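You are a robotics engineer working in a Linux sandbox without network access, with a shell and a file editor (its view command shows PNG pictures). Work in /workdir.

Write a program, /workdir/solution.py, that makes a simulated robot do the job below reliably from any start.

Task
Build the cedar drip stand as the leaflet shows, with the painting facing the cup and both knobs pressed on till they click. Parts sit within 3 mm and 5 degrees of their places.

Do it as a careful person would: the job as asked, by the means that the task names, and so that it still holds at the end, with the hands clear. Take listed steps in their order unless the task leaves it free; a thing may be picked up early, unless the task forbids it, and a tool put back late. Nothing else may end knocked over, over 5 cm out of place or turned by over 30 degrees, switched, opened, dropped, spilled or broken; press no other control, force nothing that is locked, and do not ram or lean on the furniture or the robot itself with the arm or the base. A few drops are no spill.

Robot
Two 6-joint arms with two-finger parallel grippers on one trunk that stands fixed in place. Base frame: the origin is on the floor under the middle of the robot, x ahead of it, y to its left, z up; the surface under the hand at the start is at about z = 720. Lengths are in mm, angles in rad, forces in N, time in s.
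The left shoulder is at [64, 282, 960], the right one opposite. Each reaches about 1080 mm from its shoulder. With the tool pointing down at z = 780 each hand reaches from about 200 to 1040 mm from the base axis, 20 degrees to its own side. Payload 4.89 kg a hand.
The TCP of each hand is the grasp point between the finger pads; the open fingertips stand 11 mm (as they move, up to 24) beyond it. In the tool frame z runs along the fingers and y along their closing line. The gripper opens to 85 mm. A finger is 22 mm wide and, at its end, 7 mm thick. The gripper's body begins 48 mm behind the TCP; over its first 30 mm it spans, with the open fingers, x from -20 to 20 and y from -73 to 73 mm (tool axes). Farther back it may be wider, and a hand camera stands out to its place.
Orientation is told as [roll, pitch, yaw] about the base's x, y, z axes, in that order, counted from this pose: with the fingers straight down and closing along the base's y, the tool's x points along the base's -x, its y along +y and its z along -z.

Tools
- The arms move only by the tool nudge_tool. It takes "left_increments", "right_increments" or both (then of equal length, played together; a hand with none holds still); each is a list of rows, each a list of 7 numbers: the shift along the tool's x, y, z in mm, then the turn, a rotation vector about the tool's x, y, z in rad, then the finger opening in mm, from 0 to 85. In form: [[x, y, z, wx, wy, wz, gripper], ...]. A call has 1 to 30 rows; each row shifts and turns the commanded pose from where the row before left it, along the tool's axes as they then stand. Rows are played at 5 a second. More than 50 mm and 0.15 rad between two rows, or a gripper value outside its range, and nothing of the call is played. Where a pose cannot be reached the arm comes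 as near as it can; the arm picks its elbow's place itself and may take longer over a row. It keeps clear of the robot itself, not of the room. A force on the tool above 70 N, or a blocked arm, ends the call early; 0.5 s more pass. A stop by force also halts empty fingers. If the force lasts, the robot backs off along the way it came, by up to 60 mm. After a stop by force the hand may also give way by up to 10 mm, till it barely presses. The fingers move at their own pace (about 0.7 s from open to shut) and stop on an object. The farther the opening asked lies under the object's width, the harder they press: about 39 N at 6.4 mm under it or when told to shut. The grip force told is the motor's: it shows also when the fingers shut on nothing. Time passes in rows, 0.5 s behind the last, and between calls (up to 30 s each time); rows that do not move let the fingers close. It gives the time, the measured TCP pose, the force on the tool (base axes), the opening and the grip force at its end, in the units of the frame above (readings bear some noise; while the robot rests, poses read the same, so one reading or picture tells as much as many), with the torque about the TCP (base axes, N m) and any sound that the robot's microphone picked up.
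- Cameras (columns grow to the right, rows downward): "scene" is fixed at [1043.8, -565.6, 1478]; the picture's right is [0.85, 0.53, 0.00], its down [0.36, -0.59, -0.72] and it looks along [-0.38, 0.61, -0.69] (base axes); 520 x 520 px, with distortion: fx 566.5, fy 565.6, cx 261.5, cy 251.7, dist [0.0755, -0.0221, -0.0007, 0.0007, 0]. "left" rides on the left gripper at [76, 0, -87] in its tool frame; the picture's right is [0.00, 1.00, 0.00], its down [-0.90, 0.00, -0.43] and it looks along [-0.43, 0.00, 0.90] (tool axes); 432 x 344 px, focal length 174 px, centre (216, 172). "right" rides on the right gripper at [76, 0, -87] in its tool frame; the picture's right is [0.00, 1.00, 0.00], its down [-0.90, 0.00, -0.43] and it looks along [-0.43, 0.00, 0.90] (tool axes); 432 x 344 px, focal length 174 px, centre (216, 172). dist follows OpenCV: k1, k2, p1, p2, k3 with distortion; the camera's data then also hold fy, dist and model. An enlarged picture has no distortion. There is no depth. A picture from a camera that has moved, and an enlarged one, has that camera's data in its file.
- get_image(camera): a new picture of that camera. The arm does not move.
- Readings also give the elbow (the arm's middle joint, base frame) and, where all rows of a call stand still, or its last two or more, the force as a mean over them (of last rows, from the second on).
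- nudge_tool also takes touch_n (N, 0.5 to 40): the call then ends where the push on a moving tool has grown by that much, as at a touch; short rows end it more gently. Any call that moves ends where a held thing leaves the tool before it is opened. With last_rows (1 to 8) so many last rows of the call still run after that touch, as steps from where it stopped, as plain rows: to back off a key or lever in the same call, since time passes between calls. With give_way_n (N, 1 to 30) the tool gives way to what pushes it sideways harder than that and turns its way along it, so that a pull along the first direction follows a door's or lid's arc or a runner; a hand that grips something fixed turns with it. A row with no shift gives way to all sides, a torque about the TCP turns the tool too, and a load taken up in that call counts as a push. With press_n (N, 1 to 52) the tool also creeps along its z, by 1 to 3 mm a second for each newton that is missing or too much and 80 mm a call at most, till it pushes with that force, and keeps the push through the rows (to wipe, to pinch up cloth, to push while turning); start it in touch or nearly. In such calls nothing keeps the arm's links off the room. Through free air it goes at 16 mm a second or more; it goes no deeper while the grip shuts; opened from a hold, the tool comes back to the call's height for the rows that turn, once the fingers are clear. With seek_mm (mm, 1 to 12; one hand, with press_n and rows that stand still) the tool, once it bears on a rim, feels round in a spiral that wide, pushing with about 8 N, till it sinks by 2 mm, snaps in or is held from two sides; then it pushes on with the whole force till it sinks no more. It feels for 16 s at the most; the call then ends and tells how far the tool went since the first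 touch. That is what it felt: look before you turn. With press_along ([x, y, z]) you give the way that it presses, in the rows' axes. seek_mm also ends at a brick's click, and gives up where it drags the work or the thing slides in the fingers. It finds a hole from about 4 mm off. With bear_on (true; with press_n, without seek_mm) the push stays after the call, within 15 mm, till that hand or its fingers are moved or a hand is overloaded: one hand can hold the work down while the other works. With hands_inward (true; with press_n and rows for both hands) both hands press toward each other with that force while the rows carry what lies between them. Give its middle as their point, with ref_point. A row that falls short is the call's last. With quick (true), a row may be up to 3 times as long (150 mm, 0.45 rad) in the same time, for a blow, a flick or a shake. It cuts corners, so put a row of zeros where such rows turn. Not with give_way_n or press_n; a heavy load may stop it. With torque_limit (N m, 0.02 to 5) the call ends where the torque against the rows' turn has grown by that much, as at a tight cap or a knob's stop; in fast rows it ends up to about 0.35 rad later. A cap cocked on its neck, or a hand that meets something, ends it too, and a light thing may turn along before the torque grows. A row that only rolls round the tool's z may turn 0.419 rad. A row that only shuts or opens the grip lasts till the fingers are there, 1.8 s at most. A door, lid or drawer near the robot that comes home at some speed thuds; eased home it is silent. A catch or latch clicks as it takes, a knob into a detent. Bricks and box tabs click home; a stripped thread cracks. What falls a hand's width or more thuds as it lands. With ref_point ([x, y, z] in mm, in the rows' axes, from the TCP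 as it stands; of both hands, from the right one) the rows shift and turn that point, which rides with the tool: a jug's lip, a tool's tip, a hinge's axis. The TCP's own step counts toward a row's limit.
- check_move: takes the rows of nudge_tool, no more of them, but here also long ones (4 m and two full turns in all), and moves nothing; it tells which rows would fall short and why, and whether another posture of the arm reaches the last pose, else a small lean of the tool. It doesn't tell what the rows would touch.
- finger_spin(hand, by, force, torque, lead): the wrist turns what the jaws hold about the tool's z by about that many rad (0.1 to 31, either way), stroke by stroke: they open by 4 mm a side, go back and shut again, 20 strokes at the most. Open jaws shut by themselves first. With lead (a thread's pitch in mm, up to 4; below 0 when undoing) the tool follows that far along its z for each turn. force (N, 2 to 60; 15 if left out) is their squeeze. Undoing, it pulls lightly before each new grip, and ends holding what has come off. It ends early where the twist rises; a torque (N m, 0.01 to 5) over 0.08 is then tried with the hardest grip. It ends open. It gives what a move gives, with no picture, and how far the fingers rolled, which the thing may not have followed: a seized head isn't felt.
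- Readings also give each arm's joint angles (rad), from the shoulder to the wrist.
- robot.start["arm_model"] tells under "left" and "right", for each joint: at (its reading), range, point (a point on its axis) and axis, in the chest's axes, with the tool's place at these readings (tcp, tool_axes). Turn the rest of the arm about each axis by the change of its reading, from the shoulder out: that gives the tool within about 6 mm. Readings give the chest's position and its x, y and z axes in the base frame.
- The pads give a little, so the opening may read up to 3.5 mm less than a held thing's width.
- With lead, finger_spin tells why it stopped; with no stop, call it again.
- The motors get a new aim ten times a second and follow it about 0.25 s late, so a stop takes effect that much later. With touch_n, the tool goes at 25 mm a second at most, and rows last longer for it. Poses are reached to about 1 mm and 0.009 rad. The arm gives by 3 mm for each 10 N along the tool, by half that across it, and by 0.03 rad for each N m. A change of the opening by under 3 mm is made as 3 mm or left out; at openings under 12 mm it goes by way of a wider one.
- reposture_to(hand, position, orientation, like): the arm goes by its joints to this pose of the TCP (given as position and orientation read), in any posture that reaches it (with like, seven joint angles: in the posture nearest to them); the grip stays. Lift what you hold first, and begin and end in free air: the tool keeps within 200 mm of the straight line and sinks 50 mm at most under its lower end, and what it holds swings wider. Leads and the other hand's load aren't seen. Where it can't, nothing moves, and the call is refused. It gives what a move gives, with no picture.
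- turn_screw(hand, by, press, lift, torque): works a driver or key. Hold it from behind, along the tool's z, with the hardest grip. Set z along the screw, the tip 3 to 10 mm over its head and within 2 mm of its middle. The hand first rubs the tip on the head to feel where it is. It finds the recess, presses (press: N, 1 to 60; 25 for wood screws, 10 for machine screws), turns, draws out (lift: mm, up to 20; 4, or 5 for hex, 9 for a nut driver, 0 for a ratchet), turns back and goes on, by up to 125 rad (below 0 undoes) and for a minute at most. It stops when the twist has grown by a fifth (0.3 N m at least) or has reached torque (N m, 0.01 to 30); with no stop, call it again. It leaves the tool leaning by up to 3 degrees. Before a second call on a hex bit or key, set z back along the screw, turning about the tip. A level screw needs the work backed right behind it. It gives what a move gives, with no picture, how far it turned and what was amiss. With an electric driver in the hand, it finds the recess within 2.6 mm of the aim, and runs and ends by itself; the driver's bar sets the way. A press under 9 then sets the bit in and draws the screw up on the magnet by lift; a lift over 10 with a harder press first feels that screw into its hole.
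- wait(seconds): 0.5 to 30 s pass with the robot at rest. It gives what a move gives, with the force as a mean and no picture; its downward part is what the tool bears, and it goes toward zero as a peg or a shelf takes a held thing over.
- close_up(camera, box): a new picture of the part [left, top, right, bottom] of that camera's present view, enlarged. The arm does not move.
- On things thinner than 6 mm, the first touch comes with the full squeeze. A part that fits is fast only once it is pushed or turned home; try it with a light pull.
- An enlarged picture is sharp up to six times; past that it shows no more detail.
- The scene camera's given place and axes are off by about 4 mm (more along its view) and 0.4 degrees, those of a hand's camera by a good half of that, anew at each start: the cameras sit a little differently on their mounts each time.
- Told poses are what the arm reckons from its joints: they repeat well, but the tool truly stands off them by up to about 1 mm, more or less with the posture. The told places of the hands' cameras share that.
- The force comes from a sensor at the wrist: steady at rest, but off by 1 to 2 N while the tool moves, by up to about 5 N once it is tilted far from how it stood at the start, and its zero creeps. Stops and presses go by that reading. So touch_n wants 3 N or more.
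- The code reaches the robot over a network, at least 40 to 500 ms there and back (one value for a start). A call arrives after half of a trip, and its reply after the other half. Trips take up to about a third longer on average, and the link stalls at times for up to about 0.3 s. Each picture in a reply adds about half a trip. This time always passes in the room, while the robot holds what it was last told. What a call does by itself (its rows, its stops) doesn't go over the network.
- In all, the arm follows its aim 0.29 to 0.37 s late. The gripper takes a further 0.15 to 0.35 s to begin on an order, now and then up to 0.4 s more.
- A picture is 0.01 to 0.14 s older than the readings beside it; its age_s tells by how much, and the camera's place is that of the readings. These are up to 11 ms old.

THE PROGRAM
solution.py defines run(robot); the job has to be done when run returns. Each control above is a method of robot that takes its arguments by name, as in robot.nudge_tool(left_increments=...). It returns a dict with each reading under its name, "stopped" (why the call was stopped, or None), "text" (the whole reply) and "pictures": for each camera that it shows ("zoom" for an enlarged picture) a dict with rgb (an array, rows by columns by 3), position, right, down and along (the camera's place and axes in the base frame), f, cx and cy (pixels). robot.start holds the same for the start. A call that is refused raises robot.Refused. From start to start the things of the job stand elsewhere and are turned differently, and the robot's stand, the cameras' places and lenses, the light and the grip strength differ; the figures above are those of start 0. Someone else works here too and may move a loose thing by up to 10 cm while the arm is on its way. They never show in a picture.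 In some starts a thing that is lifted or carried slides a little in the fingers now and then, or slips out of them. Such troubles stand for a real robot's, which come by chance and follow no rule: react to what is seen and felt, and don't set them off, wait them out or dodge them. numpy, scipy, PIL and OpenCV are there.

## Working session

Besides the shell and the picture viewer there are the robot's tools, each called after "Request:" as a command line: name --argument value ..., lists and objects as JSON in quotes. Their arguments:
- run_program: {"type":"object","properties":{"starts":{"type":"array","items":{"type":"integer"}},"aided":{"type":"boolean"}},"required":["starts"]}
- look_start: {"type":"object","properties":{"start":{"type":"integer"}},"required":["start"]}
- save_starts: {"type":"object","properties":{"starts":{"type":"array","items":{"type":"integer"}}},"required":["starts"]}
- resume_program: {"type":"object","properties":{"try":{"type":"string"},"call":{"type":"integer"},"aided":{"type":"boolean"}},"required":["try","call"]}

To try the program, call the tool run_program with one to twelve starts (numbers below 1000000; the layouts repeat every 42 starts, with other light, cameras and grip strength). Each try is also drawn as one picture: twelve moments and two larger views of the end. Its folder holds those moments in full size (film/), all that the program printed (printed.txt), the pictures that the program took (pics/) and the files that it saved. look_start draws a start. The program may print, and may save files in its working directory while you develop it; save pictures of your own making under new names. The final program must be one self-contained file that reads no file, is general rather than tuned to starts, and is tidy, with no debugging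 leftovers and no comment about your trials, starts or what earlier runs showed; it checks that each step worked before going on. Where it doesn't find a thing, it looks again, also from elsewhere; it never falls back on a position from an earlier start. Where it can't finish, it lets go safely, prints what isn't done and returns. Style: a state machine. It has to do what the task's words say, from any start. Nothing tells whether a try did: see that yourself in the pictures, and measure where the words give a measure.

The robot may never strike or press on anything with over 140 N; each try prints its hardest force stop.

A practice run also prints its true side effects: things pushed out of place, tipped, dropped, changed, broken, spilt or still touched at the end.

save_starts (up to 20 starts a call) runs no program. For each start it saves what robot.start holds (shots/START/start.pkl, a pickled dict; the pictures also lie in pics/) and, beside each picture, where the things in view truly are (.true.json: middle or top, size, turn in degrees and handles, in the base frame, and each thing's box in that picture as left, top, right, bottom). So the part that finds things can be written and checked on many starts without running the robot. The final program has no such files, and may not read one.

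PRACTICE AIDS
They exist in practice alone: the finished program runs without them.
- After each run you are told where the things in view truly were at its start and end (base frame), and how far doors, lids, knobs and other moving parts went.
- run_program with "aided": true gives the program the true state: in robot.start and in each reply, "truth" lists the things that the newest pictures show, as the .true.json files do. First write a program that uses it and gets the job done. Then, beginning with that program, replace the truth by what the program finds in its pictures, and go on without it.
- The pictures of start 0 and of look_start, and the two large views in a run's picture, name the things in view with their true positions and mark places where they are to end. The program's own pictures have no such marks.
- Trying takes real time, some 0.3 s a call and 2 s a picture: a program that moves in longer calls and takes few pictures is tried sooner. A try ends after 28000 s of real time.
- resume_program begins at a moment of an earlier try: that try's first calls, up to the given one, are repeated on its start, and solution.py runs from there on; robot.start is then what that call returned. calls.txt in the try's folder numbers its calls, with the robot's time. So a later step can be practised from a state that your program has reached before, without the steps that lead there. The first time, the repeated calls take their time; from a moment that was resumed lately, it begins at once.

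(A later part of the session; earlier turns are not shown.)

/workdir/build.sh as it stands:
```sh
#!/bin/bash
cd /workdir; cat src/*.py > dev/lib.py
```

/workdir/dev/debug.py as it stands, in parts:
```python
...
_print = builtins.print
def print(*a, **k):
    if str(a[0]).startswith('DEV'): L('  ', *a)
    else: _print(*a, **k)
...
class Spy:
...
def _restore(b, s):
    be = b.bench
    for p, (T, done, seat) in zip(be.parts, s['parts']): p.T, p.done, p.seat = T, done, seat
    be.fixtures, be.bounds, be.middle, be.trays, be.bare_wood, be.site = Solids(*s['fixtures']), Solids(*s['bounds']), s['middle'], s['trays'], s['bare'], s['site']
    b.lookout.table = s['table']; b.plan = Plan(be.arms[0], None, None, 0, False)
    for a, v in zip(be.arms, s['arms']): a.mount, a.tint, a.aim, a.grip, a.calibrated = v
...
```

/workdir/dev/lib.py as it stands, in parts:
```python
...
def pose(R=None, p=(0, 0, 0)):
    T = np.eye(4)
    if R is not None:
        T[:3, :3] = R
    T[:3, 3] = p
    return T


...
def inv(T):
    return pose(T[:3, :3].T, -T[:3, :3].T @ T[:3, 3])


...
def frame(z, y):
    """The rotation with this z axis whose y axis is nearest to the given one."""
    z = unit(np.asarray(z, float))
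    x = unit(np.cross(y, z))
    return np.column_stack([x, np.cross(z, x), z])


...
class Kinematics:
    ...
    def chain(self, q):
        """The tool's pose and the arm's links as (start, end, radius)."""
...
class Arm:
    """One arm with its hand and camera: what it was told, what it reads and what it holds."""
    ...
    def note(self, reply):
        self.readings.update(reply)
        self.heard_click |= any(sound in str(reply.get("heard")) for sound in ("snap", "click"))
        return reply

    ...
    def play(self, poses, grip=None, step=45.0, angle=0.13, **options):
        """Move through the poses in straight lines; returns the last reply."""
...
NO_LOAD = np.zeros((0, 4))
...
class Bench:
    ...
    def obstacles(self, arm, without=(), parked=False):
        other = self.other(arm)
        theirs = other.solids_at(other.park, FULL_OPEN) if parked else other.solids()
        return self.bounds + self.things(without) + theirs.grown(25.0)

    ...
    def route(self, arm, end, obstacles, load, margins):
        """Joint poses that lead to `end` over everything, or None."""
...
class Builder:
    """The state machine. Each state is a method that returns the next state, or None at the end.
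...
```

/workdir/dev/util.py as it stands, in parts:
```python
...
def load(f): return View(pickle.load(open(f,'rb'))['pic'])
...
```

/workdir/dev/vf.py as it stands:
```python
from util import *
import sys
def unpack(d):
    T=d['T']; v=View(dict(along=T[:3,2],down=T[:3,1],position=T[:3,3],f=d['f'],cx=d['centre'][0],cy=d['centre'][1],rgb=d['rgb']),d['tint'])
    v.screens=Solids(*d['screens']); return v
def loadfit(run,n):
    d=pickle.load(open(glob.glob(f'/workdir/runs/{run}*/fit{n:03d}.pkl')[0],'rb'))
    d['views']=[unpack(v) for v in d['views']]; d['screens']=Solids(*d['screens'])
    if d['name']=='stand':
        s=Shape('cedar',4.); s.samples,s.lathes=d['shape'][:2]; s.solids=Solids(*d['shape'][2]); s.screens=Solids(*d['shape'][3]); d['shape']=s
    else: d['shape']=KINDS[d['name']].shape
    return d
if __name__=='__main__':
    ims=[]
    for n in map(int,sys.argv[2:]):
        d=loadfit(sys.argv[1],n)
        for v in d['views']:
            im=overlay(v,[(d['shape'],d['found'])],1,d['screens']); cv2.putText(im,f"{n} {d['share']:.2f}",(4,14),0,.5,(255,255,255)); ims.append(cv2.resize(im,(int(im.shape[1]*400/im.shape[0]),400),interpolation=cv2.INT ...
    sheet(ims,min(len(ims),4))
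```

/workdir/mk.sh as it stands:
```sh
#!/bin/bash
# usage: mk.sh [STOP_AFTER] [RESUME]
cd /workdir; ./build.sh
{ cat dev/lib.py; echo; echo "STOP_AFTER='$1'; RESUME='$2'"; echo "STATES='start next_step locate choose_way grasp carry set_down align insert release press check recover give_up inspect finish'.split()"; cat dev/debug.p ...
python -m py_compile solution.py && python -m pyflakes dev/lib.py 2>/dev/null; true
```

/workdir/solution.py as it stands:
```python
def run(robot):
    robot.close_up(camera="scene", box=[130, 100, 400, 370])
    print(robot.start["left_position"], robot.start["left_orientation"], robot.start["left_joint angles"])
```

```bash
cd /workdir && sed -n 660,900p runs/009_start7/log.txt | sed 's/ stopped in row \([0-9]*\).*/ STOP\1/; s/  */ /g' | cut -c1-150 | grep -v "nudge . n=[0-9]* p=" | head -150
```

```text
== next_step [second knob] call 489 cpu 179
== locate [sock] call 489 cpu 179
 fit#168 sock views 2 share 0.77 n 546 moved [-0.31 -0.28 -2.07] [-0.22 0.84 -0.68] 1.3s
 at [744.9 113.7 815.8] yaw 179.3 z [-0.01 -0. 1. ]
== choose_way [sock] call 493 cpu 181
 plan left cost 0.17 final True mating True grasp [ 0. -70. 21.] z [ 0. 0. -1.] x [0. 1. 0.] goal [788.8 -41. 914. ] yaw -163.1 z [0. 0. 1.]
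== grasp [sock] call 493 cpu 181
 fit#169 sock views 1 share 0.90 n 311 moved [-0.16 -1.71 1.05] [0.09 0.06 0.7 ] 0.0s
 497 t=1287.8 nudge l n=14 {'touch_n': 5.0} p=[745.8 183.3 837.3] F=[ 0.4 -0.2 0.7] o=30.4 
 fit#170 sock views 1 share 0.90 n 224 moved [-0.01 -1.25 1.76] [-0.18 0.06 -0.3 ] 0.0s
 fit#171 sock views 1 share 0.90 n 225 moved [-0.01 -1.25 1.8 ] [-0.19 0.13 -0.34] 0.2s
== carry [sock] call 500 cpu 182
== align [sock] call 501 cpu 182
 fit#172 stand views 1 share 0.98 n 101 moved [-0.17 0.17 0.15] [ 0. 0.02 -0.02] 0.1s
 fit#173 stand views 1 share 0.78 n 317 moved [-0.42 0.8 -0.21] [ 0.05 -0.17 -0.3 ] 0.1s
 fit#174 sock views 2 share 0.45 n 352 moved [-1.38 1. -0.67] [-1.7 0.31 -0.69] 0.1s
 fit#175 sock views 2 share 0.48 n 349 moved [0.09 1.51 1.12] [-3.56 -0.12 0.7 ] 0.3s
!! SETBACK it is not made out in the fingers
== recover [sock] call 506 cpu 184
 fit#176 stand views 2 share 0.60 n 1235 moved [ 2.1 3.11 -0.41] [ 0.2 -0.11 -0.01] 0.2s
== carry [sock] call 514 cpu 185
== align [sock] call 515 cpu 185
 fit#177 stand views 1 share 0.70 n 488 moved [-2.67 -2.4 0.06] [ 0.21 0.01 -0.3 ] 0.1s
 fit#178 stand views 1 share 0.83 n 112 moved [-2.82 -2.63 0.14] [-0.01 0.07 0.02] 0.1s
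 fit#179 sock views 2 share 0.44 n 359 moved [-0.9 1.63 0.61] [-2.28 -0.98 -0.47] 0.0s
 fit#180 sock views 2 share 0.45 n 379 moved [1.36 1.48 3.09] [-4.59 -1.45 1.81] 0.3s
!! SETBACK it is not made out in the fingers
== recover [sock] call 522 cpu 188
 fit#181 stand views 2 share 0.62 n 1278 moved [ 1.94 1.58 -0.75] [ 0.25 -0.18 0.38] 0.2s
== carry [sock] call 531 cpu 188
== set_down [sock] call 532 cpu 188
 fit#182 sock views 1 share 0.82 n 232 moved [-0.51 -0.38 -2.51] [-1.57 -0.99 -1.55] 0.0s
 fit#183 sock views 1 share 0.84 n 234 moved [-0.45 1.11 0.71] [-4.26 -0.91 -1.54] 0.2s
 534 t=1395.1 nudge l n=1 {'touch_n': 5.0} p=[745. 182.1 937.8] F=[-0.2 -0.2 0.1] o=13.7 
 535 t=1402.2 nudge l n=30 {'touch_n': 4.0} p=[744.8 182.5 862.5] F=[ 0.3 0.1 -0.1] o=13.7 
 536 t=1405.3 nudge l n=13 {'touch_n': 4.0} p=[744.7 182.2 842.5] F=[-0.3 -0.3 0.9] o=13.7 STOP10
== release [sock] call 536 cpu 189
== next_step [sock] call 538 cpu 189
== locate [sock] call 538 cpu 189
 fit#184 sock views 2 share 0.82 n 578 moved [ 0.65 -2.15 -3.49] [-1.71 -1.13 2.98] 1.6s
 at [745.5 114.9 816.7] yaw -178.2 z [ 0.01 -0.03 1. ]
== choose_way [sock] call 541 cpu 191
 plan left cost 0.17 final True mating True grasp [ 0. -70. 21.] z [ 0. 0. -1.] x [0. 1. 0.] goal [788.4 -44.3 913.9] yaw -163.3 z [0. 0. 1.]
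== grasp [sock] call 541 cpu 191
 fit#185 sock views 1 share 0.91 n 311 moved [-0. -0.22 -0.61] [0.11 0.05 0.06] 0.0s
 545 t=1427.8 nudge l n=14 {'touch_n': 5.0} p=[743.2 184.5 840.2] F=[ 0.3 -0.3 0.3] o=30.0 
 fit#186 sock views 1 share 0.84 n 223 moved [ 0.02 0.25 -0.24] [ 0.48 0.26 -0.02] 0.0s
 fit#187 sock views 1 share 0.90 n 223 moved [ 0.12 -0.37 -1.57] [1.59 0.21 0.07] 0.2s
== carry [sock] call 548 cpu 192
== align [sock] call 549 cpu 192
!! SETBACK the right arm was stopped on its way: None
== recover [sock] call 554 cpu 194
 fit#188 stand views 2 share 0.61 n 1244 moved [-0.24 0.06 -0.2 ] [ 0.22 -0.12 -0.03] 0.2s
== carry [sock] call 562 cpu 195
== align [sock] call 562 cpu 195
 fit#189 stand views 1 share 0.74 n 274 moved [-1.92 -1.69 -0.2 ] [ 0.12 0.02 -0.24] 0.1s
 fit#190 stand views 1 share 0.99 n 85 moved [-1.79 -2.83 -0.25] [-0.02 0.01 -0.23] 0.1s
 fit#191 sock views 2 share 0.62 n 351 moved [-0.56 1.73 -0.31] [-0.37 -0.49 -0.11] 0.0s
 fit#192 sock views 2 share 0.68 n 371 moved [-3.46 1.31 -3.98] [ 1.56 -1.39 -2.21] 0.3s
== carry [sock] call 567 cpu 197
== align [sock] call 568 cpu 197
 fit#193 stand views 1 share 0.98 n 83 moved [ 0.04 -1.2 -0.62] [-0.02 0.02 -0.05] 0.1s
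 fit#194 stand views 1 share 0.75 n 244 moved [-0.3 -0.69 -0.57] [0.16 0.07 0.08] 0.1s
 fit#195 sock views 2 share 0.68 n 362 moved [ 0.25 0.1 -1.05] [ 0.11 0.2 -0.18] 0.1s
 fit#196 sock views 2 share 0.69 n 364 moved [ 0.22 0.04 -1.27] [ 0.3 0.44 -0.37] 0.3s
 575 t=1508.6 nudge l n=7 {'touch_n': 5.0} p=[ 767. 25.6 1025.7] F=[ 0. -0.7 0.4] o=13.7 
 fit#197 stand views 1 share 0.68 n 143 moved [-0.44 0.04 -1.37] [0.09 0.05 0.02] 0.1s
 fit#198 stand views 1 share 0.74 n 65 moved [-0.8 -1.49 -1.39] [-0.03 0.03 -0.01] 0.0s
 fit#199 sock views 2 share 0.66 n 368 moved [ 1.26 0.27 -1.81] [-0.46 -0.2 0.16] 0.0s
== insert [sock] call 579 cpu 201
 586 t=1533.2 nudge l n=30 {'touch_n': 6.0} p=[766.5 26.7 945.5] F=[-0.2 0.3 -0.4] o=13.7 
 587 t=1535.0 nudge l n=4 {'touch_n': 6.0} p=[766.9 26.9 937.5] F=[0. 0.8 3.5] o=13.7 
 DEV short -3.3
== release [sock] call 587 cpu 201
== check [sock] call 589 cpu 201
 fit#200 stand views 1 share 0.65 n 94 moved [ 2.02 -1.39 -1.68] [-0.01 -0.01 0.14] 0.1s
 fit#201 stand views 1 share 0.52 n 368 moved [-3.04 -0.41 -1.48] [ 0.25 0.01 -0.23] 0.1s
 fit#202 sock views 2 share 0.44 n 569 moved [-0.51 0.35 -0.99] [0.05 0.4 1.92] 0.1s
 DEV sits sock 0.74 0.44 [-1. 0.3 -1.7]
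 fit#203 stand views 1 share 0.45 n 543 moved [-4.19 3.85 -3.13] [-0.26 0.03 0.14] 0.1s
 fit#204 stand views 1 share 0.23 n 234 moved [-1.42 -7.29 -3.19] [ 0.06 -0.02 -0.87] 0.1s
 fit#205 sock views 1 share 0.25 n 260 moved [-0.45 -1.44 1.26] [1.47 0.69 0.4 ] 0.0s
 DEV sits sock 0.62 0.25 [ 0.1 -2.3 0.3]
 fit#206 stand views 1 share 0.33 n 260 moved [-8.55 -4.2 -6.35] [ 0.05 -0.05 0.13] 0.1s
 fit#207 stand views 1 share 0.31 n 202 moved [ 5.66 -1.75 -6.42] [ 0.01 -0.01 -1.08] 0.1s
 fit#208 sock views 0 share 0.00 n 0 moved [-0.3 0.08 1.52] [ 0. 0. -0.] 0.0s
 DEV sits sock 0.00 0.00 [0. 0. 0.]
!! SETBACK it does not sit in its place
== recover [sock] call 603 cpu 212
 fit#209 stand views 6 share 0.41 n 3115 moved [ 7.41 -2.44 -1.92] [ 0.15 0.09 -0.49] 0.5s
 fit#210 stand views 6 share 0.40 n 3411 moved [ 7.51 -3.63 4.02] [-0.15 -0.15 0.69] 11.3s
== next_step [sock] call 621 cpu 226
== locate [sock] call 621 cpu 226
 fit#211 sock views 2 share 0.77 n 578 moved [ 9.51 -5.85 5.55] [-0.79 -1.2 2.34] 1.2s
 at [789. -39.6 913.6] yaw -160.6 z [ 0.02 -0.01 0.98]
== choose_way [sock] call 625 cpu 227
 plan left cost 0.17 final True mating True grasp [ 0. -70. 21.] z [ 0. 0. -1.] x [0. 1. 0.] goal [790. -41.3 905.7] yaw -161.9 z [0. 0. 0.95]
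== grasp [sock] call 625 cpu 227
 fit#212 sock views 1 share 0.95 n 311 moved [-0.69 -0.83 1.22] [-0.02 0.02 0.31] 0.0s
 630 t=1687.6 nudge l n=13 {'touch_n': 5.0} p=[767.1 26.3 935.9] F=[ 0.7 -0.3 0.6] o=29.6 
 fit#213 sock views 1 share 0.92 n 231 moved [-0.02 -1.35 -1.15] [0.1 0.34 0.11] 0.0s
 fit#214 sock views 1 share 0.92 n 232 moved [-0.01 -1.53 -1.42] [0.38 0.24 0.16] 0.2s
== carry [sock] call 633 cpu 228
== align [sock] call 634 cpu 228
 fit#215 stand views 1 share 0.32 n 194 moved [ -7.95 -1.56 -17.27] [ 0.01 -0.01 1.29] 0.1s
 fit#216 stand views 1 share 0.01 n 86 moved [ -1.58 0.07 -17.31] [-0. 0. 0.01] 0.1s
!! SETBACK the stand is not where it was
== recover [sock] call 640 cpu 231
 fit#217 stand views 2 share 0.36 n 896 moved [ 1.87 0.6 -0.34] [0.04 0.04 0.25] 0.2s
 fit#218 stand views 2 share 0.28 n 490 moved [-170.41 -131.68 0.04] [ 0.06 -0.08 -88.72] 3.4s
!! SETBACK the stand is not found
== recover [sock] call 648 cpu 236
 fit#219 stand views 2 share 0.38 n 934 moved [ 2.07 0.69 -0.5 ] [0.02 0.08 0.53] 0.2s
 fit#220 stand views 2 share 0.21 n 365 moved [-180.32 -133.69 0.06] [ 0.02 0.04 -93.99] 3.2s
!! SETBACK the stand is not found
== recover [sock] call 654 cpu 240
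 fit#221 stand views 2 share 0.36 n 988 moved [ 1.54 -0.11 -0.64] [0.05 0.11 1.18] 0.2s
 fit#222 stand views 2 share 0.18 n 444 moved [-157.05 -135.65 0.04] [ -0. 0.02 -90.13] 3.3s
!! SETBACK the stand is not found
== recover [sock] call 660 cpu 245
 fit#223 stand views 2 share 0.39 n 848 moved [ 1.42 -0.69 -0.06] [0.07 0.02 0.37] 0.2s
 fit#224 stand views 2 share 0.29 n 493 moved [-175.7 -130.22 0.34] [ 0.05 -0.02 -89.41] 3.5s
== carry [sock] call 666 cpu 250
!! SETBACK the left arm finds no free way
== give_up [sock] call 666 cpu 250
== carry [sock] call 666 cpu 250
 668 t=1806.3 nudge l n=30 {'touch_n': 4.0} p=[768.2 26.1 955.4] F=[ 0.6 -0.9 0.7] o=13.7 
 669 t=1809.5 nudge l n=30 {'touch_n': 4.0} p=[768.6 26.7 936. ] F=[ 0.5 -0.8 1.7] o=13.7 STOP11
== release [sock] call 669 cpu 250
```

```bash
cd /workdir && sed -n 742,750p runs/009_start7/log.txt | cut -c1-170; sed -n 303,378p runs/009_start7/log.txt | sed 's/ stopped in row \([0-9]*\).*/ STOP\1/; s/  */ /g' | cut -c1-130 | tail -45; sed -n '550,556p' runs/009_start7/calls.txt | cut -c1-600
```

```text
   fit#187 sock views 1 share 0.90 n 223 moved [ 0.12 -0.37 -1.57] [1.59 0.21 0.07] 0.2s
== carry [sock] call 548 cpu 192
  549 t=1438.1 nudge l n=18  p=[ 768.7   22.3 1049. ] F=[-0.3  0.1  0.3] o=13.7  
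== align [sock] call 549 cpu 192
  551 t=1447.5 nudge r n=30  p=[ 653.5 -129.  1057.2] F=[-0.1 -1.5  1.9] o=84.8  
  552 t=1450.3 nudge r n=9  p=[ 624.1   10.5 1029.5] F=[ 0.4 -1.5  2.9] o=84.8  
  554 t=1454.9 nudge r n=27  p=[ 559.9 -147.5 1142.8] F=[-1.  -1.4  3.7] o=84.8  
!! SETBACK the right arm was stopped on its way: None
== recover [sock] call 554 cpu 194
 250 t=634.0 nudge r n=30 {'touch_n': 6.0} p=[ 801.7 -86. 1020.7] F=[0.4 0.1 1.1] o=6.0 STOP4
 DEV short 160.1
 251 t=635.5 nudge r n=2 p=[ 801.7 -85.9 1027.8] F=[-0.2 0.3 -1.2] o=6.0 
 254 t=646.0 nudge l n=30 p=[ 647.1 26.1 1256.5] F=[ 1.4 -0.6 2.2] o=85.2 
 255 t=653.0 nudge l n=30 p=[ 844.2 22.6 1004.6] F=[ 2.6 -0.4 3.6] o=85.2 
 256 t=654.7 nudge l n=2 p=[850.8 16.9 952.3] F=[ 3.1 -0.9 3.5] o=85.2 
 fit#81 stand views 1 share 0.58 n 523 moved [-1.5 0.23 0.29] [-0.05 -0.06 0.66] 0.1s
 fit#82 stand views 1 share 0.73 n 864 moved [-0.52 -0.03 -0.09] [-0.21 0.06 0.37] 0.1s
 fit#83 panel views 2 share 0.91 n 341 moved [ 0.51 -0.87 -0.12] [-0.04 -0.04 0.34] 0.1s
== insert [panel] call 257 cpu 111
 258 t=657.0 nudge r n=1 p=[ 801.7 -86.2 1023.3] F=[0. 0.7 0.2] o=6.0 
 259 t=658.2 nudge r n=1 p=[ 802.4 -85.5 1022.8] F=[ 0.2 1.2 -0.4] o=6.0 
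 260 t=659.5 nudge r n=1 p=[ 802.5 -85.4 1022.7] F=[ 0.5 0.7 -0.7] o=6.0 
 261 t=660.7 nudge r n=1 p=[ 801.9 -86.3 1023.7] F=[ 0.1 1.1 -0.7] o=6.0 
 262 t=661.9 nudge r n=1 p=[ 801.6 -86.2 1022.5] F=[ 0.3 1.5 -0.2] o=6.0 
 263 t=663.1 nudge r n=1 p=[ 802.3 -85.5 1023.2] F=[ 1. 0.4 -0.3] o=6.0 
 264 t=665.0 nudge r n=30 {'touch_n': 6.0} p=[ 802.9 -85.2 1020.2] F=[-0.1 1.1 1.2] o=6.0 STOP4
 DEV short 159.2
 265 t=666.4 nudge r n=2 p=[ 802.2 -85.7 1028.9] F=[-0.2 0.2 -0.8] o=6.0 
 268 t=677.5 nudge l n=30 p=[ 714.1 28.9 1197.6] F=[ 0.3 0.9 -0.7] o=85.2 
 269 t=682.0 nudge l n=16 p=[ 584.6 -35.3 1034. ] F=[ 1. 0.9 -0.1] o=85.2 
 fit#84 stand views 1 share 0.72 n 889 moved [ 0.39 -0.87 -0.08] [-0.16 0.05 -0.16] 0.1s
 fit#85 stand views 1 share 0.56 n 512 moved [-1.28 1.2 0.36] [-0.05 0.07 0.18] 0.1s
 fit#86 panel views 2 share 0.95 n 342 moved [-0.21 -0.83 0.13] [ 0.03 -0.03 -0. ] 0.0s
== insert [panel] call 270 cpu 114
 271 t=684.0 nudge r n=1 p=[ 801.5 -86.4 1023.1] F=[ 0.3 0.4 -0.2] o=6.0 
 272 t=691.1 nudge r n=30 {'touch_n': 6.0} p=[801.4 -85.9 947.2] F=[0.3 0.4 0. ] o=6.0 
 273 t=692.8 nudge r n=30 {'touch_n': 6.0} p=[801.8 -85.6 937.5] F=[0.2 0.3 0.3] o=0.0 STOP5
!! SETBACK it has slipped out of the fingers
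== recover [panel] call 273 cpu 114
 274 t=696.9 nudge r n=15 p=[ 800.9 -85.5 1055.9] F=[ 0.3 0.6 -0.7] o=0.0 
 275 t=702.2 nudge l n=21 p=[ 470. 441.9 1161.4] F=[ 1.2 -0.1 0.2] o=85.2 
 276 t=703.4 nudge l n=1 p=[ 470.5 441.8 1161.1] F=[ 1. -0.2 0.1] o=85.2 
 277 t=708.9 nudge r n=22 p=[ 469.1 -439.5 1159.5] F=[ 0.5 0.7 -0.6] o=0.0 
 278 t=711.1 nudge r n=1 p=[ 469.2 -439.1 1159.9] F=[ 0.2 1. -0.2] o=85.2 
 279 t=713.6 nudge l n=7 p=[ 569.2 439.5 1075.4] F=[ 0.9 -0.2 0.9] o=85.2 
 281 t=718.3 nudge l n=15 p=[ 798.6 349.4 1075.2] F=[ 0.5 -0.2 1. ] o=85.2 
 283 t=721.8 nudge l n=8 p=[ 737.7 79.6 1075.6] F=[0.7 0.5 0.6] o=85.2 
 285 t=727.6 nudge l n=20 p=[ 470.8 442.5 1159.6] F=[0.5 0.5 0.6] o=85.2 
 286 t=730.9 nudge r n=7 p=[ 567.8 -400.4 1075.5] F=[-0.2 0.6 -0.5] o=85.2 
 288 t=736.0 nudge r n=16 p=[ 797. -311.1 1075.7] F=[-0.6 0.3 0.1] o=85.2 
 290 t=739.6 nudge r n=8 p=[ 738.3 -40.2 1076.3] F=[-0.2 0.6 -0.9] o=85.2 
 292 t=746.4 nudge r n=21 p=[ 469.4 -440.4 1160.5] F=[-0.1 1.3 0.2] o=85.2 
 fit#87 stand views 6 share 0.56 n 4836 moved [ 0.03 0.9 -1.5 ] [-0.01 0.11 -0.26] 0.6s
== next_step [panel] call 292 cpu 125
550 1439.3 s close_up
551 1447.5 s nudge_tool
552 1450.3 s nudge_tool
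553 1450.8 s close_up
554 1454.9 s nudge_tool
555 1456.2 s nudge_tool
556 1462.3 s nudge_tool
```

```bash
cd /workdir && sed -n 395,526p runs/009_start0/log.txt | sed 's/ stopped in row \([0-9]*\).*/ STOP\1/; s/  */ /g' | cut -c1-130 | grep -v "nudge . n=[0-9]* p=" | head -90
```

```text
 fit#100 knob views 2 share 0.81 n 135 moved [1.05 0.17 0.96] [-1.12 -2.95 -0.05] 0.2s
 289 t=680.6 nudge r n=7 {'touch_n': 5.0} p=[707. 51.5 965. ] F=[ 3.2 -1.3 2.8] o=23.7 
 fit#101 stand views 1 share 0.74 n 163 moved [ 0.12 -0.38 0.13] [-0.05 -0.09 0.04] 0.1s
 fit#102 stand views 1 share 0.77 n 113 moved [-0.61 0.96 0.05] [0. 0. 0.12] 0.0s
 fit#103 knob views 2 share 0.84 n 122 moved [ 0.21 0.87 -1.06] [0.09 0.01 0. ] 0.0s
== insert [first knob] call 293 cpu 120
 295 t=689.1 nudge r n=9 {'touch_n': 6.0} p=[707.2 52.7 958. ] F=[ 2.6 -1.2 3.6] o=23.7 STOP4
 DEV short 13.7
 fit#104 stand views 1 share 0.82 n 113 moved [-0.48 1.25 0.07] [ 0.01 -0. 0.02] 0.1s
 fit#105 stand views 1 share 0.80 n 169 moved [-0.12 0.14 0.14] [-0.06 -0.1 0.01] 0.1s
 fit#106 knob views 2 share 0.84 n 130 moved [ 0.08 -0.16 -0.3 ] [ 0.06 -0.04 0. ] 0.0s
== insert [first knob] call 300 cpu 121
 305 t=702.7 nudge r n=9 {'touch_n': 6.0} p=[707.3 52.4 958. ] F=[ 2.9 -2.2 3.7] o=23.7 STOP4
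 DEV short 13.8
 fit#107 stand views 1 share 0.79 n 167 moved [-0.14 -0.12 0.16] [-0.06 -0.12 -0.02] 0.1s
 fit#108 stand views 1 share 0.84 n 106 moved [-0.45 1.53 0.1 ] [0.01 0. 0.08] 0.1s
 fit#109 knob views 2 share 0.83 n 131 moved [-0.06 -0.12 -0.07] [ 0.05 -0.03 -0. ] 0.0s
== insert [first knob] call 310 cpu 122
 315 t=715.9 nudge r n=9 {'touch_n': 6.0} p=[707.3 52.1 957.7] F=[ 3. -1.1 3.8] o=23.7 STOP4
 DEV short 13.4
 fit#110 stand views 1 share 0.84 n 107 moved [-0.41 1.57 0.1 ] [ 0.01 -0. 0.08] 0.1s
 fit#111 stand views 1 share 0.75 n 170 moved [ 0.25 -0.13 0.17] [-0.05 -0.1 -0.01] 0.1s
 fit#112 knob views 2 share 0.81 n 131 moved [ 0.09 -0.04 -0.08] [ 0.03 -0.05 0. ] 0.0s
== insert [first knob] call 320 cpu 123
 327 t=731.3 nudge r n=9 {'touch_n': 6.0} p=[708.1 52.5 957.7] F=[ 2.7 -1.1 3.5] o=23.7 STOP4
 DEV short 13.4
 fit#113 stand views 1 share 0.79 n 162 moved [0.04 0. 0.15] [-0.05 -0.1 -0. ] 0.0s
 fit#114 stand views 1 share 0.89 n 121 moved [-0.4 1.71 0.11] [ 0.01 -0.01 0.03] 0.1s
 fit#115 knob views 2 share 0.78 n 130 moved [ 0.31 0.34 -0.28] [ 0.05 -0.04 0. ] 0.0s
== insert [first knob] call 332 cpu 124
 334 t=741.6 nudge r n=9 {'touch_n': 6.0} p=[706. 52.4 957.8] F=[ 2.5 -1.8 3.4] o=23.7 STOP4
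 DEV short 13.4
 fit#116 stand views 1 share 0.80 n 117 moved [-0.41 1.68 0.11] [ 0.01 -0.01 0.02] 0.0s
 fit#117 stand views 1 share 0.73 n 172 moved [-0.1 0.13 0.14] [-0.04 -0.1 -0.01] 0.0s
 fit#118 knob views 2 share 0.79 n 131 moved [-0.33 -0.18 -0.18] [ 0.04 -0.03 0. ] 0.0s
== insert [first knob] call 339 cpu 125
 346 t=756.8 nudge r n=9 {'touch_n': 6.0} p=[708.8 51.4 956.8] F=[ 3.5 -1.5 3.1] o=23.7 STOP4
 DEV short 12.4
!! SETBACK it does not go into its seat
== recover [first knob] call 346 cpu 125
 fit#119 stand views 2 share 0.64 n 1444 moved [-1.21 1.05 0.07] [ 0.09 0.13 -0.39] 0.2s
== carry [first knob] call 354 cpu 126
== align [first knob] call 355 cpu 126
 fit#120 stand views 1 share 0.65 n 292 moved [1.48 0.77 0.06] [-0.05 -0.12 0.04] 0.1s
 fit#121 stand views 1 share 0.60 n 127 moved [ 0.34 -0.36 -0.04] [-0.03 0. -0.58] 0.1s
 fit#122 knob views 2 share 0.88 n 123 moved [-1.34 0.52 0.66] [ 0.29 -0.06 -0. ] 0.0s
 fit#123 knob views 2 share 0.91 n 124 moved [-2.21 0.25 0.53] [ 1.07 -1.7 -0.01] 0.2s
 362 t=791.8 nudge r n=7 {'touch_n': 5.0} p=[707.5 52. 964.7] F=[ 3.1 -1.5 3.6] o=23.7 
 fit#124 stand views 1 share 0.58 n 77 moved [-0.95 -0.09 -0. ] [-0. 0. -0.] 0.1s
 fit#125 stand views 1 share 0.78 n 172 moved [ 0.41 -0.66 0.11] [-0.03 -0.1 -0.22] 0.1s
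 fit#126 knob views 2 share 0.89 n 108 moved [ 0.56 -0.08 -0.38] [ 0.01 -0.09 0. ] 0.0s
== insert [first knob] call 366 cpu 129
 368 t=801.3 nudge r n=8 {'touch_n': 6.0} p=[707.5 51.5 956.6] F=[ 2.9 -1.3 3.6] o=23.7 STOP4
 DEV short 12.7
 fit#127 stand views 1 share 0.83 n 172 moved [0.08 0.08 0.09] [-0.02 -0.1 -0.09] 0.1s
 fit#128 stand views 1 share 0.72 n 197 moved [-0.83 -0.36 -0.08] [-0.03 -0.05 0.12] 0.1s
 fit#129 knob views 2 share 0.88 n 152 moved [ 0.15 -0.42 0.19] [ 0. -0.18 0. ] 0.0s
== insert [first knob] call 373 cpu 131
 376 t=814.6 nudge r n=9 {'touch_n': 6.0} p=[707.8 50.2 946.5] F=[ 3.2 -0.9 4.9] o=23.7 STOP9
 DEV short 2.8
== release [first knob] call 376 cpu 131
== press [first knob] call 378 cpu 131
 fit#130 stand views 1 share 0.86 n 106 moved [-1.76 -0.6 -0.08] [-0.05 0.02 0.58] 0.1s
 fit#131 stand views 1 share 0.86 n 22 moved [-1.41 0.01 0.01] [-0. 0. -0.05] 0.0s
 fit#132 knob views 2 share 0.80 n 208 moved [0.51 2.1 1.7 ] [ 0.37 0.2 -0. ] 0.1s
 DEV sits first knob 0.86 0.80 [0.5 2.2 1.7]
 384 t=834.7 nudge r n=16 {'touch_n': 4.0} p=[714.5 63.2 972.1] F=[-0.1 0.6 1.5] o=0.0 STOP15
 385 t=837.5 nudge r n=10 {'press_n': 20.0} p=[715.5 64.1 970.2] F=[-0.7 -0.3 19.8] o=0.0 {'heard': 'snap'}
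 DEV pressed 20.0 [ 0.7 0.8 -1.9] True
== check [first knob] call 386 cpu 133
 fit#133 stand views 1 share 0.80 n 84 moved [ 0.13 0.91 -0.02] [ 0. 0.02 -0.26] 0.0s
 fit#134 stand views 1 share 0.93 n 47 moved [ 0.58 -1.44 -0.03] [-0.01 -0.01 -0.18] 0.1s
 fit#135 knob views 2 share 0.91 n 204 moved [-0.01 1.31 1.67] [0.01 0.05 0. ] 0.0s
 DEV sits first knob 0.85 0.91 [-0. 1.3 1.7]
== next_step [first knob] call 389 cpu 134
```

```bash
cd /workdir && sed -n 743,850p runs/009_start6/log.txt | sed 's/ stopped in row \([0-9]*\).*/ STOP\1/; s/  */ /g' | cut -c1-130 | tail -62; grep -h "slip" runs/*/printed.txt | sort | uniq -c; grep -l "heard" runs/*/log.txt | head -30; grep -h "heard" runs/*/log.txt | sed "s/.*heard/heard/" | sort | uniq -c
```

```text
 624 t=1346.4 nudge l n=2 p=[773.9 130.6 926.1] F=[3.2 0.2 1.2] o=85.3 
 fit#183 stand views 1 share 0.54 n 560 moved [-1.3 0.84 -4.28] [ 0.16 -0.08 -0.46] 0.1s
 fit#184 stand views 1 share 0.32 n 454 moved [ 0.45 -1.31 -4.28] [ 0.07 0.05 -0.03] 0.1s
 fit#185 panel views 1 share 0.31 n 202 moved [-1.05 0.85 0.94] [ 0.22 -0.28 -0.07] 0.0s
 fit#186 panel views 1 share 0.34 n 203 moved [-1.6 0.09 0.33] [0.68 0.38 0.2 ] 0.0s
 fit#187 panel views 1 share 0.58 n 198 moved [ 1.21 0.93 -2.56] [ 1.45 -7.67 -6.25] 0.2s
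== insert [panel] call 625 cpu 188
 626 t=1348.5 nudge r n=2 p=[ 781. 13. 1022.1] F=[-0.1 1.9 -0.3] o=5.9 
 627 t=1349.5 nudge r n=1 p=[ 781.5 12.9 1022.4] F=[-0.5 1.8 -0.3] o=5.9 
 628 t=1351.7 nudge r n=30 {'touch_n': 6.0} p=[ 781.7 14. 1014.1] F=[-1. 1.4 1.4] o=5.9 STOP7
 DEV short 150.6
 629 t=1354.0 nudge r n=30 {'touch_n': 10.0} p=[ 781.8 13.5 1007.5] F=[-1.2 1.7 0.1] o=5.9 STOP8
 DEV short 144.0
 630 t=1358.4 nudge r n=30 {'touch_n': 15.0} p=[782.1 13.9 975.4] F=[-2.2 0.3 1.8] o=5.9 STOP18
 DEV short 111.9
 631 t=1361.3 nudge r n=10 p=[ 782.2 14.1 1031.6] F=[-0.4 1.9 -0.6] o=5.9 
 634 t=1370.3 nudge l n=30 p=[ 636.4 100.7 1051.6] F=[-1.5 1.6 0.2] o=85.3 
 635 t=1372.2 nudge l n=5 p=[670.3 90.6 954.2] F=[-1.7 1.4 0.4] o=85.3 
 fit#188 stand views 1 share 0.44 n 285 moved [ 0.16 -2.17 -8.23] [-0.01 -0.05 -0.37] 0.1s
 fit#189 stand views 1 share 0.28 n 390 moved [ 3.29 -1.27 -8.38] [-0.04 -0. 0.11] 0.1s
 fit#190 panel views 1 share 0.28 n 126 moved [0.09 0.28 0.38] [ 0.01 0.04 -0.02] 0.0s
 fit#191 panel views 1 share 0.33 n 121 moved [1.5 1.09 2.57] [ 1.2 -0.75 0. ] 0.0s
 fit#192 panel views 1 share 0.34 n 117 moved [0.15 1.09 4.67] [ 0.97 -4.34 -1.06] 0.2s
!! SETBACK it is not made out in the fingers
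== recover [panel] call 636 cpu 190
 637 t=1374.6 nudge r n=4 p=[ 776.9 10.8 1055.4] F=[-1. 1.4 -1.2] o=5.9 
 638 t=1380.5 nudge l n=25 p=[ 469.1 440.9 1159.8] F=[ 0.7 -0.4 -0.1] o=85.3 
 639 t=1381.6 nudge l n=1 p=[ 469.3 440.7 1159.6] F=[ 0.9 -0.6 -0.5] o=85.3 
 640 t=1383.5 nudge l n=5 p=[ 530. 408.6 1074.6] F=[ 0.4 -0.7 1.1] o=85.3 
 642 t=1387.6 nudge l n=14 p=[ 759.4 319.4 1074.8] F=[ 2. -0.7 0.8] o=85.3 
 644 t=1392.3 nudge l n=17 p=[ 469.7 441.5 1159.3] F=[1. 0.6 0.5] o=85.3 
 fit#193 stand views 2 share 0.28 n 1181 moved [ 4.68 -2.34 -0.01] [ 0.04 0.28 -1.43] 0.2s
 fit#194 stand views 2 share 0.36 n 1035 moved [-20.72 -13.04 0.11] [-0.03 -0.06 -1.39] 3.5s
== carry [panel] call 644 cpu 195
 645 t=1404.0 nudge r n=30 p=[ 716.7 -79.7 1121.4] F=[-0.9 1.5 0.1] o=5.9 
 646 t=1410.8 nudge r n=30 p=[ 722.6 -143.9 912.9] F=[-1.4 1.3 -0.1] o=5.9 
 647 t=1411.9 nudge r n=1 p=[ 729.7 -142.7 887.2] F=[-1.2 1.9 -0.6] o=5.9 
== set_down [panel] call 647 cpu 195
 fit#195 panel views 1 share 0.40 n 52 moved [ 0.11 -2.1 0.06] [-0.2 0.13 0.93] 0.0s
 fit#196 panel views 1 share 0.37 n 63 moved [-0.07 -1.35 -0.06] [0. 0.38 2. ] 0.1s
 649 t=1413.7 nudge r n=1 {'touch_n': 5.0} p=[ 729.6 -142.8 887.1] F=[-1.3 1.8 -0.6] o=5.9 
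 650 t=1416.7 nudge r n=17 {'touch_n': 4.0} p=[ 730. -142.8 865.7] F=[-1.3 1.5 1.2] o=5.9 STOP11
!! SETBACK something is in the way where it is to be set down
== recover [panel] call 650 cpu 196
 651 t=1418.2 nudge r n=3 p=[ 730.6 -142.4 886.2] F=[-1. 1.7 -0.6] o=5.9 
 652 t=1419.2 nudge l n=1 p=[ 469.8 441.3 1159.5] F=[0.9 0.2 0.4] o=85.3 
 653 t=1421.3 nudge l n=6 p=[ 555.2 477.9 1075.8] F=[ 0.7 -0.6 0.7] o=85.3 
 655 t=1425.4 nudge l n=14 p=[ 784.9 387.4 1075.4] F=[ 1.9 -0.5 -0.2] o=85.3 
 657 t=1428.3 nudge l n=8 p=[ 724.9 117.1 1074.7] F=[ 1. -0.1 -0.2] o=85.3 
 659 t=1433.2 nudge l n=18 p=[ 470.5 441.6 1159.9] F=[ 1.6 -0.2 0.5] o=85.3 
 fit#197 stand views 3 share 0.12 n 1707 moved [ 0.35 -1.89 -0.03] [ 0.02 0.04 -0.17] 0.2s
 fit#198 stand views 3 share 0.20 n 921 moved [-25.56 -12.64 -0.07] [-0.02 0.03 95.01] 5.1s
!! SETBACK the stand is not found
== recover [panel] call 659 cpu 202
 660 t=1440.6 nudge l n=1 p=[ 470.6 441.5 1159.9] F=[ 1.7 -0.4 1.1] o=85.3 
 661 t=1443.3 nudge l n=9 p=[ 609.5 414.2 1074.8] F=[ 0.9 -0.8 1.2] o=85.3 
 663 t=1448.4 nudge l n=19 p=[ 839.3 324.5 1074.3] F=[ 1.7 -0.1 0.3] o=85.3 
 665 t=1451.1 nudge l n=7 p=[ 778.9 54.5 1074.1] F=[ 1.2 -0.2 0.3] o=85.3 
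 667 t=1457.2 nudge l n=24 p=[ 469.6 441.6 1160. ] F=[1.8 0.1 0.9] o=85.3 
 fit#199 stand views 3 share 0.13 n 1653 moved [ 2.08 4.2 -0.05] [-0.05 0.04 -0.97] 0.2s
 fit#200 stand views 3 share 0.22 n 1413 moved [24.25 34.86 -0.01] [-0.05 0.03 87.91] 5.1s
!! SETBACK the stand is not found
      1 setback with the panel: it has slipped out of the fingers
runs/008_start1/log.txt
runs/009_start0/log.txt
runs/009_start3/log.txt
runs/009_start7/log.txt
      7 heard': 'snap'}
      1 heard': 'thud'}
```

```bash
cd /workdir && grep -n "" runs/009_start13/log.txt | sed -n '/ 112 t=/,/ 136 t=/p' | sed 's/ stopped in row \([0-9]*\).*/ STOP\1/; s/  */ /g' | cut -c1-140; grep -n "heard" runs/009_start13/log.txt runs/009_start6/log.txt | cut -c1-200
```

```text
156: 112 t=295.8 nudge r n=30 p=[ 557.6 -173.9 1104.6] F=[ 1. 2.6 -1.3] o=24.1 
157: 113 t=298.0 nudge r n=7 p=[ 625.8 -181. 904.3] F=[ 1.7 2.6 -0.9] o=24.1 
158:== align [second post] call 113 cpu 87
159: 115 t=303.1 nudge l n=13 p=[ 554.8 -3.3 1028.4] F=[1.7 0.9 0.2] o=72.8 
160: 117 t=308.0 nudge l n=15 p=[ 439. -142.7 1028.3] F=[ 0.7 -0.9 -1. ] o=72.8 
161: fit#32 stand views 1 share 0.71 n 710 moved [ 0.94 -0.99 -0.51] [0.06 0.01 0.25] 0.1s
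162: fit#33 stand views 1 share 0.55 n 902 moved [ 1.42 -1.02 -0.73] [ 0.08 -0.2 -0.59] 0.1s
163: fit#34 post views 2 share 0.60 n 1054 moved [ 0.32 -0.97 -2.3 ] [ 0.41 -0.42 1.2 ] 0.1s
164: fit#35 post views 2 share 0.60 n 1054 moved [ 0.43 -0.98 -2.33] [ 0.41 -0.44 1.46] 0.6s
165: 119 t=310.1 nudge r n=1 p=[ 623.4 -180.8 907.7] F=[ 0.6 3. -1.5] o=24.1 
166: 120 t=312.4 nudge r n=7 {'touch_n': 5.0} p=[ 623.5 -180.5 880.9] F=[ 1.5 3.9 -1.7] o=24.1 
167: 122 t=320.4 nudge l n=24 p=[665.6 -50.2 871.5] F=[ 1.9 0.7 -0.1] o=72.8 
168: fit#36 stand views 1 share 0.32 n 143 moved [ 0.92 -0.08 -0.07] [-0.02 0. -0.14] 0.0s
169: fit#37 stand views 1 share 0.84 n 97 moved [0.02 0.18 0.02] [ 0.02 0.02 -0.14] 0.0s
170: fit#38 post views 1 share 0.61 n 218 moved [-1.99 0.61 0.53] [-0.09 0.2 -0.17] 0.0s
171:== insert [second post] call 123 cpu 93
172: 124 t=321.8 nudge r n=1 p=[ 625.5 -180.1 873.8] F=[ 1.2 2.2 -1.6] o=24.1 
173: 125 t=322.9 nudge r n=1 p=[ 625.6 -180.2 873.9] F=[ 1. 2.2 -1.5] o=24.1 
174: 126 t=323.9 nudge r n=1 p=[ 625. -181.1 874. ] F=[ 0.9 2.7 -0.9] o=24.1 
175: 127 t=325.0 nudge r n=1 p=[ 624.9 -181. 873.9] F=[ 1. 2.7 -1.1] o=24.1 
176: 128 t=326.1 nudge r n=1 p=[ 625.5 -180. 874.4] F=[ 1.2 3.6 -0.8] o=24.1 
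177: 129 t=327.2 nudge r n=1 p=[ 625.4 -180. 874.2] F=[ 1.3 3.1 -1. ] o=24.1 
178: 130 t=328.6 nudge r n=11 {'touch_n': 6.0} p=[ 625.5 -180.1 870.3] F=[ 1.5 3.1 -1.2] o=24.1 STOP4
179: DEV short 17.0
180: 131 t=329.9 nudge r n=2 p=[ 625.4 -180.1 879.5] F=[ 1. 3.3 -1.6] o=24.1 
181: 133 t=339.7 nudge l n=30 p=[537.9 -93.2 890.3] F=[-0.3 -0.7 -0.5] o=72.8 
182: fit#39 stand views 1 share 0.87 n 93 moved [-0.03 -0.06 -0. ] [ 0.01 0.01 -0.13] 0.0s
183: fit#40 stand views 1 share 1.00 n 82 moved [-0.12 0.39 -0. ] [-0.01 -0. -0.2 ] 0.0s
184: fit#41 post views 2 share 0.73 n 378 moved [0.56 0.09 0.98] [-0.17 0.58 -0.78] 0.1s
185:== insert [second post] call 134 cpu 95
186: 135 t=341.2 nudge r n=1 p=[ 624.4 -182.1 873.2] F=[ 1.3 2.7 -1.1] o=24.1 
187: 136 t=342.3 nudge r n=1 p=[ 624.5 -181.9 873.1] F=[ 1.4 2.6 -1.2] o=24.1 
```

```bash
cd /workdir && ls runs/009_start13 | grep -v "^fit\|^snap\|^survey" ; ls runs/009_start13/pics | sed -n 30,60p | tr '\n' ' '; cat dev/rb.py; grep -n "thud" runs/*/log.txt | cut -c1-220; grep -n "^== next_step" runs/009_start13/log.txt
```

```text
calls.txt
film
film.png
log.txt
pics
printed.txt
solution.py
036_zoom.png 040_zoom.json 040_zoom.png 046_zoom.json 046_zoom.png 049_zoom.json 049_zoom.png 055_zoom.json 055_zoom.png 058_zoom.json 058_zoom.png 060_zoom.json 060_zoom.png 066_zoom.json 066_zoom.png 072_zoom.json 072_zoom.png 075_zoom.json 075_zoom.png 083_zoom.json 083_zoom.png 086_zoom.json 086_zoom.png 088_zoom.json 088_zoom.png 090_zoom.json 090_zoom.png 096_zoom.json 096_zoom.png 100_zoom.json 100_zoom.png """rebuild a Builder from a snapshot"""
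from vf import *
class Fake:
    Refused=RuntimeError
    def __init__(s,start): s.start=start
def rebuild(run,call):
    s=pickle.load(open(f'/workdir/runs/{run}/snap{call}.pkl','rb'))
    b=Builder(Fake(s['start'])); be=b.bench
    for p,(T,done,seat) in zip(be.parts,s['parts']): p.T,p.done,p.seat=T,done,seat
    be.fixtures,be.bounds,be.middle,be.trays,be.bare_wood,be.site=Solids(*s['fixtures']),Solids(*s['bounds']),s['middle'],s['trays'],s['bare'],s['site']
    b.lookout.table=s['table']
    for a,v in zip(be.arms,s['arms']): a.mount,a.tint,a.aim,a.grip,a.calibrated=v
    return b
runs/009_start7/log.txt:361:  273 t=692.8 nudge r n=30 {'touch_n': 6.0} p=[801.8 -85.6 937.5] F=[0.2 0.3 0.3] o=0.0 stopped in row 5 (right hand): the held thing left the tool; the commanded pose is now the measured one 
26:== next_step [] call 24 cpu 66
53:== next_step [second knob] call 41 cpu 73
87:== next_step [base] call 66 cpu 78
136:== next_step [first post] call 98 cpu 84
208:== next_step [second post] call 149 cpu 98
283:== next_step [panel] call 205 cpu 114
```

```bash
cd /workdir && ls runs/009_start13/pics | grep "^13[0-9]" ; cat runs/009_start13/pics/134_zoom.json | head -c 700; echo; sed -n 128,136p runs/009_start13/calls.txt; python - <<'E'
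import json
t=json.load(open('shots/13/pics/000_scene.true.json')) if __import__('os').path.exists('shots/13/pics/000_scene.true.json') else None
print(str(t)[:900])
E
```

```text
133_zoom.json
133_zoom.png
137_zoom.json
137_zoom.png

128 326.1 s nudge_tool
129 327.2 s nudge_tool
130 328.6 s nudge_tool
131 329.9 s nudge_tool
132 330.4 s close_up
133 339.7 s nudge_tool
134 339.9 s close_up
135 341.2 s nudge_tool
136 342.3 s nudge_tool
{'time_s': 0.0, 'things': [{'name': 'cedar stand base', 'centre': [747.0, -113.0, 732.0], 'size': [170.0, 140.0, 24.0], 'yaw': -9.0, 'tilt': 0, 'foot_top_z': [720.0, 744.0], 'box': [178, 263, 280, 330]}, {'name': 'grooved post', 'centre': [699.0, -444.0, 756.0], 'size': [24.0, 40.0, 205.0], 'yaw': 91.0, 'tilt': 90, 'foot_top_z': [736.0, 776.0], 'box': [135, 198, 208, 233]}, {'name': 'grooved post', 'centre': [698.0, -381.0, 756.0], 'size': [24.0, 40.0, 205.0], 'yaw': 91.0, 'tilt': 90, 'foot_top_z': [736.0, 776.0], 'box': [146, 208, 210, 244]}, {'name': 'painted panel', 'centre': [625.0, -293.0, 788.0], 'size': [110.0, 6.0, 120.0], 'yaw': -179.0, 'tilt': 0, 'foot_top_z': [728.0, 848.0], 'box': [208, 190, 249, 248]}, {'name': 'little blue cup', 'centre': [556.0, 240.0, 757.0], 'size': [56.0, 55.0, 58.0], 'yaw': -173.0, 'tilt': 0, 'foot_top_z': [728.0, 786.0], 'box': [412, 321, 451, 367]}, cat: runs/009_start13/pics/134_zoom.json: No such file or directory
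```

```bash
cd /workdir && cat runs/009_start13/pics/133_zoom.json | tr -d ' \n' | head -c 500; echo; cat > dev/exp3.py <<'E'

def run(robot):
    s = pickle.load(open('/workdir/runs/009_start13/snap98.pkl', 'rb')); spy = Spy(robot); spy.start = s['start']
    b = Builder(spy); be = b.bench; be.arms[0].note(robot.wait(seconds=0.5)); _restore(b, s)
    for a in be.arms: a.aim = a.T
    arm = be.arms[0]
    import json
    j = json.load(open('/workdir/runs/009_start13/pics/133_zoom.json'))
    def posts(tag):
        r = robot.get_image(camera='scene')
        _print(tag, arm.T[:3,3].round(), [(t['centre'], t['tilt'], t['yaw']) for t in r['truth'] if 'post' in t['name'] and t['centre'][0] > 650] if isinstance(r['truth'], list) else str(r['truth'])[:300])
    cam = pose(frame(j['along'], j['down']), j['position'])
    T = cam @ inv(s['start'] and Arm(spy, 'left', dict(s['start'])).mount)
    posts('before')
    q = arm.kinematics.joints(T, 0.0)
    joints = be.route(arm, q, be.obstacles(arm), NO_LOAD, (30.0, 14.0))
    poses = [arm.kinematics.chain(q)[0] for q in joints]
    _print(len(poses), T[:3,3])
    home = arm.aim
    for i in range(0, len(poses), 3):
        arm.play(poses[i:i+3], step=49.0, angle=0.145); posts(i)
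    arm.play(poses[::-1] + [home], step=49.0, angle=0.145); posts('back')
    arm.play(poses, step=49.0, angle=0.145); posts('fast')
E
./mk.sh && cat dev/exp3.py >> solution.py
```

```text
{"position":[691.6,-380.3,924.7],"right":[0.0174,-0.9999,-0.0004],"down":[-0.9955,-0.0174,0.0929],"along":[-0.0929,-0.0012,-0.9956],"f":217.2,"cx":215.0,"cy":212.0,"age_s":0.046}
```

```bash
cd /workdir && python - <<'E'
import json,glob,pickle,numpy as np
for n in (39,40):
    f=pickle.load(open(f'runs/009_start13/fit0{n}.pkl','rb')); print(n,f['views'][0]['T'].round(2)[:3].tolist(), f['T'][:3].round(2).tolist())
E
grep -n "first post" -A3 runs/009_start13/log.txt | grep "plan\|sits" | cut -c1-200
```

```text
39 [[0.41, 0.72, 0.55, 581.58], [0.54, 0.29, -0.79, 27.2], [-0.73, 0.63, -0.27, 880.56]] [[-0.74, 0.67, 0.0, 650.27], [-0.67, -0.74, 0.0, -117.3], [0.0, 0.0, 1.0, 740.0]]
40 [[-0.87, -0.23, 0.44, 496.84], [0.0, 0.88, 0.47, -173.69], [-0.5, 0.41, -0.76, 960.79]] [[-0.74, 0.67, 0.0, 650.27], [-0.67, -0.74, 0.0, -117.3], [0.0, 0.0, 1.0, 740.0]]
94-    plan right cost 0.70 final True mating True grasp [ -0. -18. 116.] z [ 0.    0.72 -0.69] x [-0.   -0.69 -0.72] goal [710.8 -91.2 740. ] yaw -138.2 z [0. 0. 1.]
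135:   DEV sits first post 0.26 0.65 [ 0.8 -1.4  0.1]
```

```bash
cd /workdir && python - <<'E'
import re
s=open('dev/exp3.py').read()
s=s.replace("""    import json
    j = json.load(open('/workdir/runs/009_start13/pics/133_zoom.json'))
""","")
s=s.replace("""    cam = pose(frame(j['along'], j['down']), j['position'])
    T = cam @ inv(s['start'] and Arm(spy, 'left', dict(s['start'])).mount)
""","""    T = pickle.load(open('/workdir/runs/009_start13/fit040.pkl', 'rb'))['views'][0]['T'] @ inv(arm.mount)
""")
open('dev/exp3.py','w').write(s)
E
./mk.sh && cat dev/exp3.py >> solution.py
```

```text
(no output)
```

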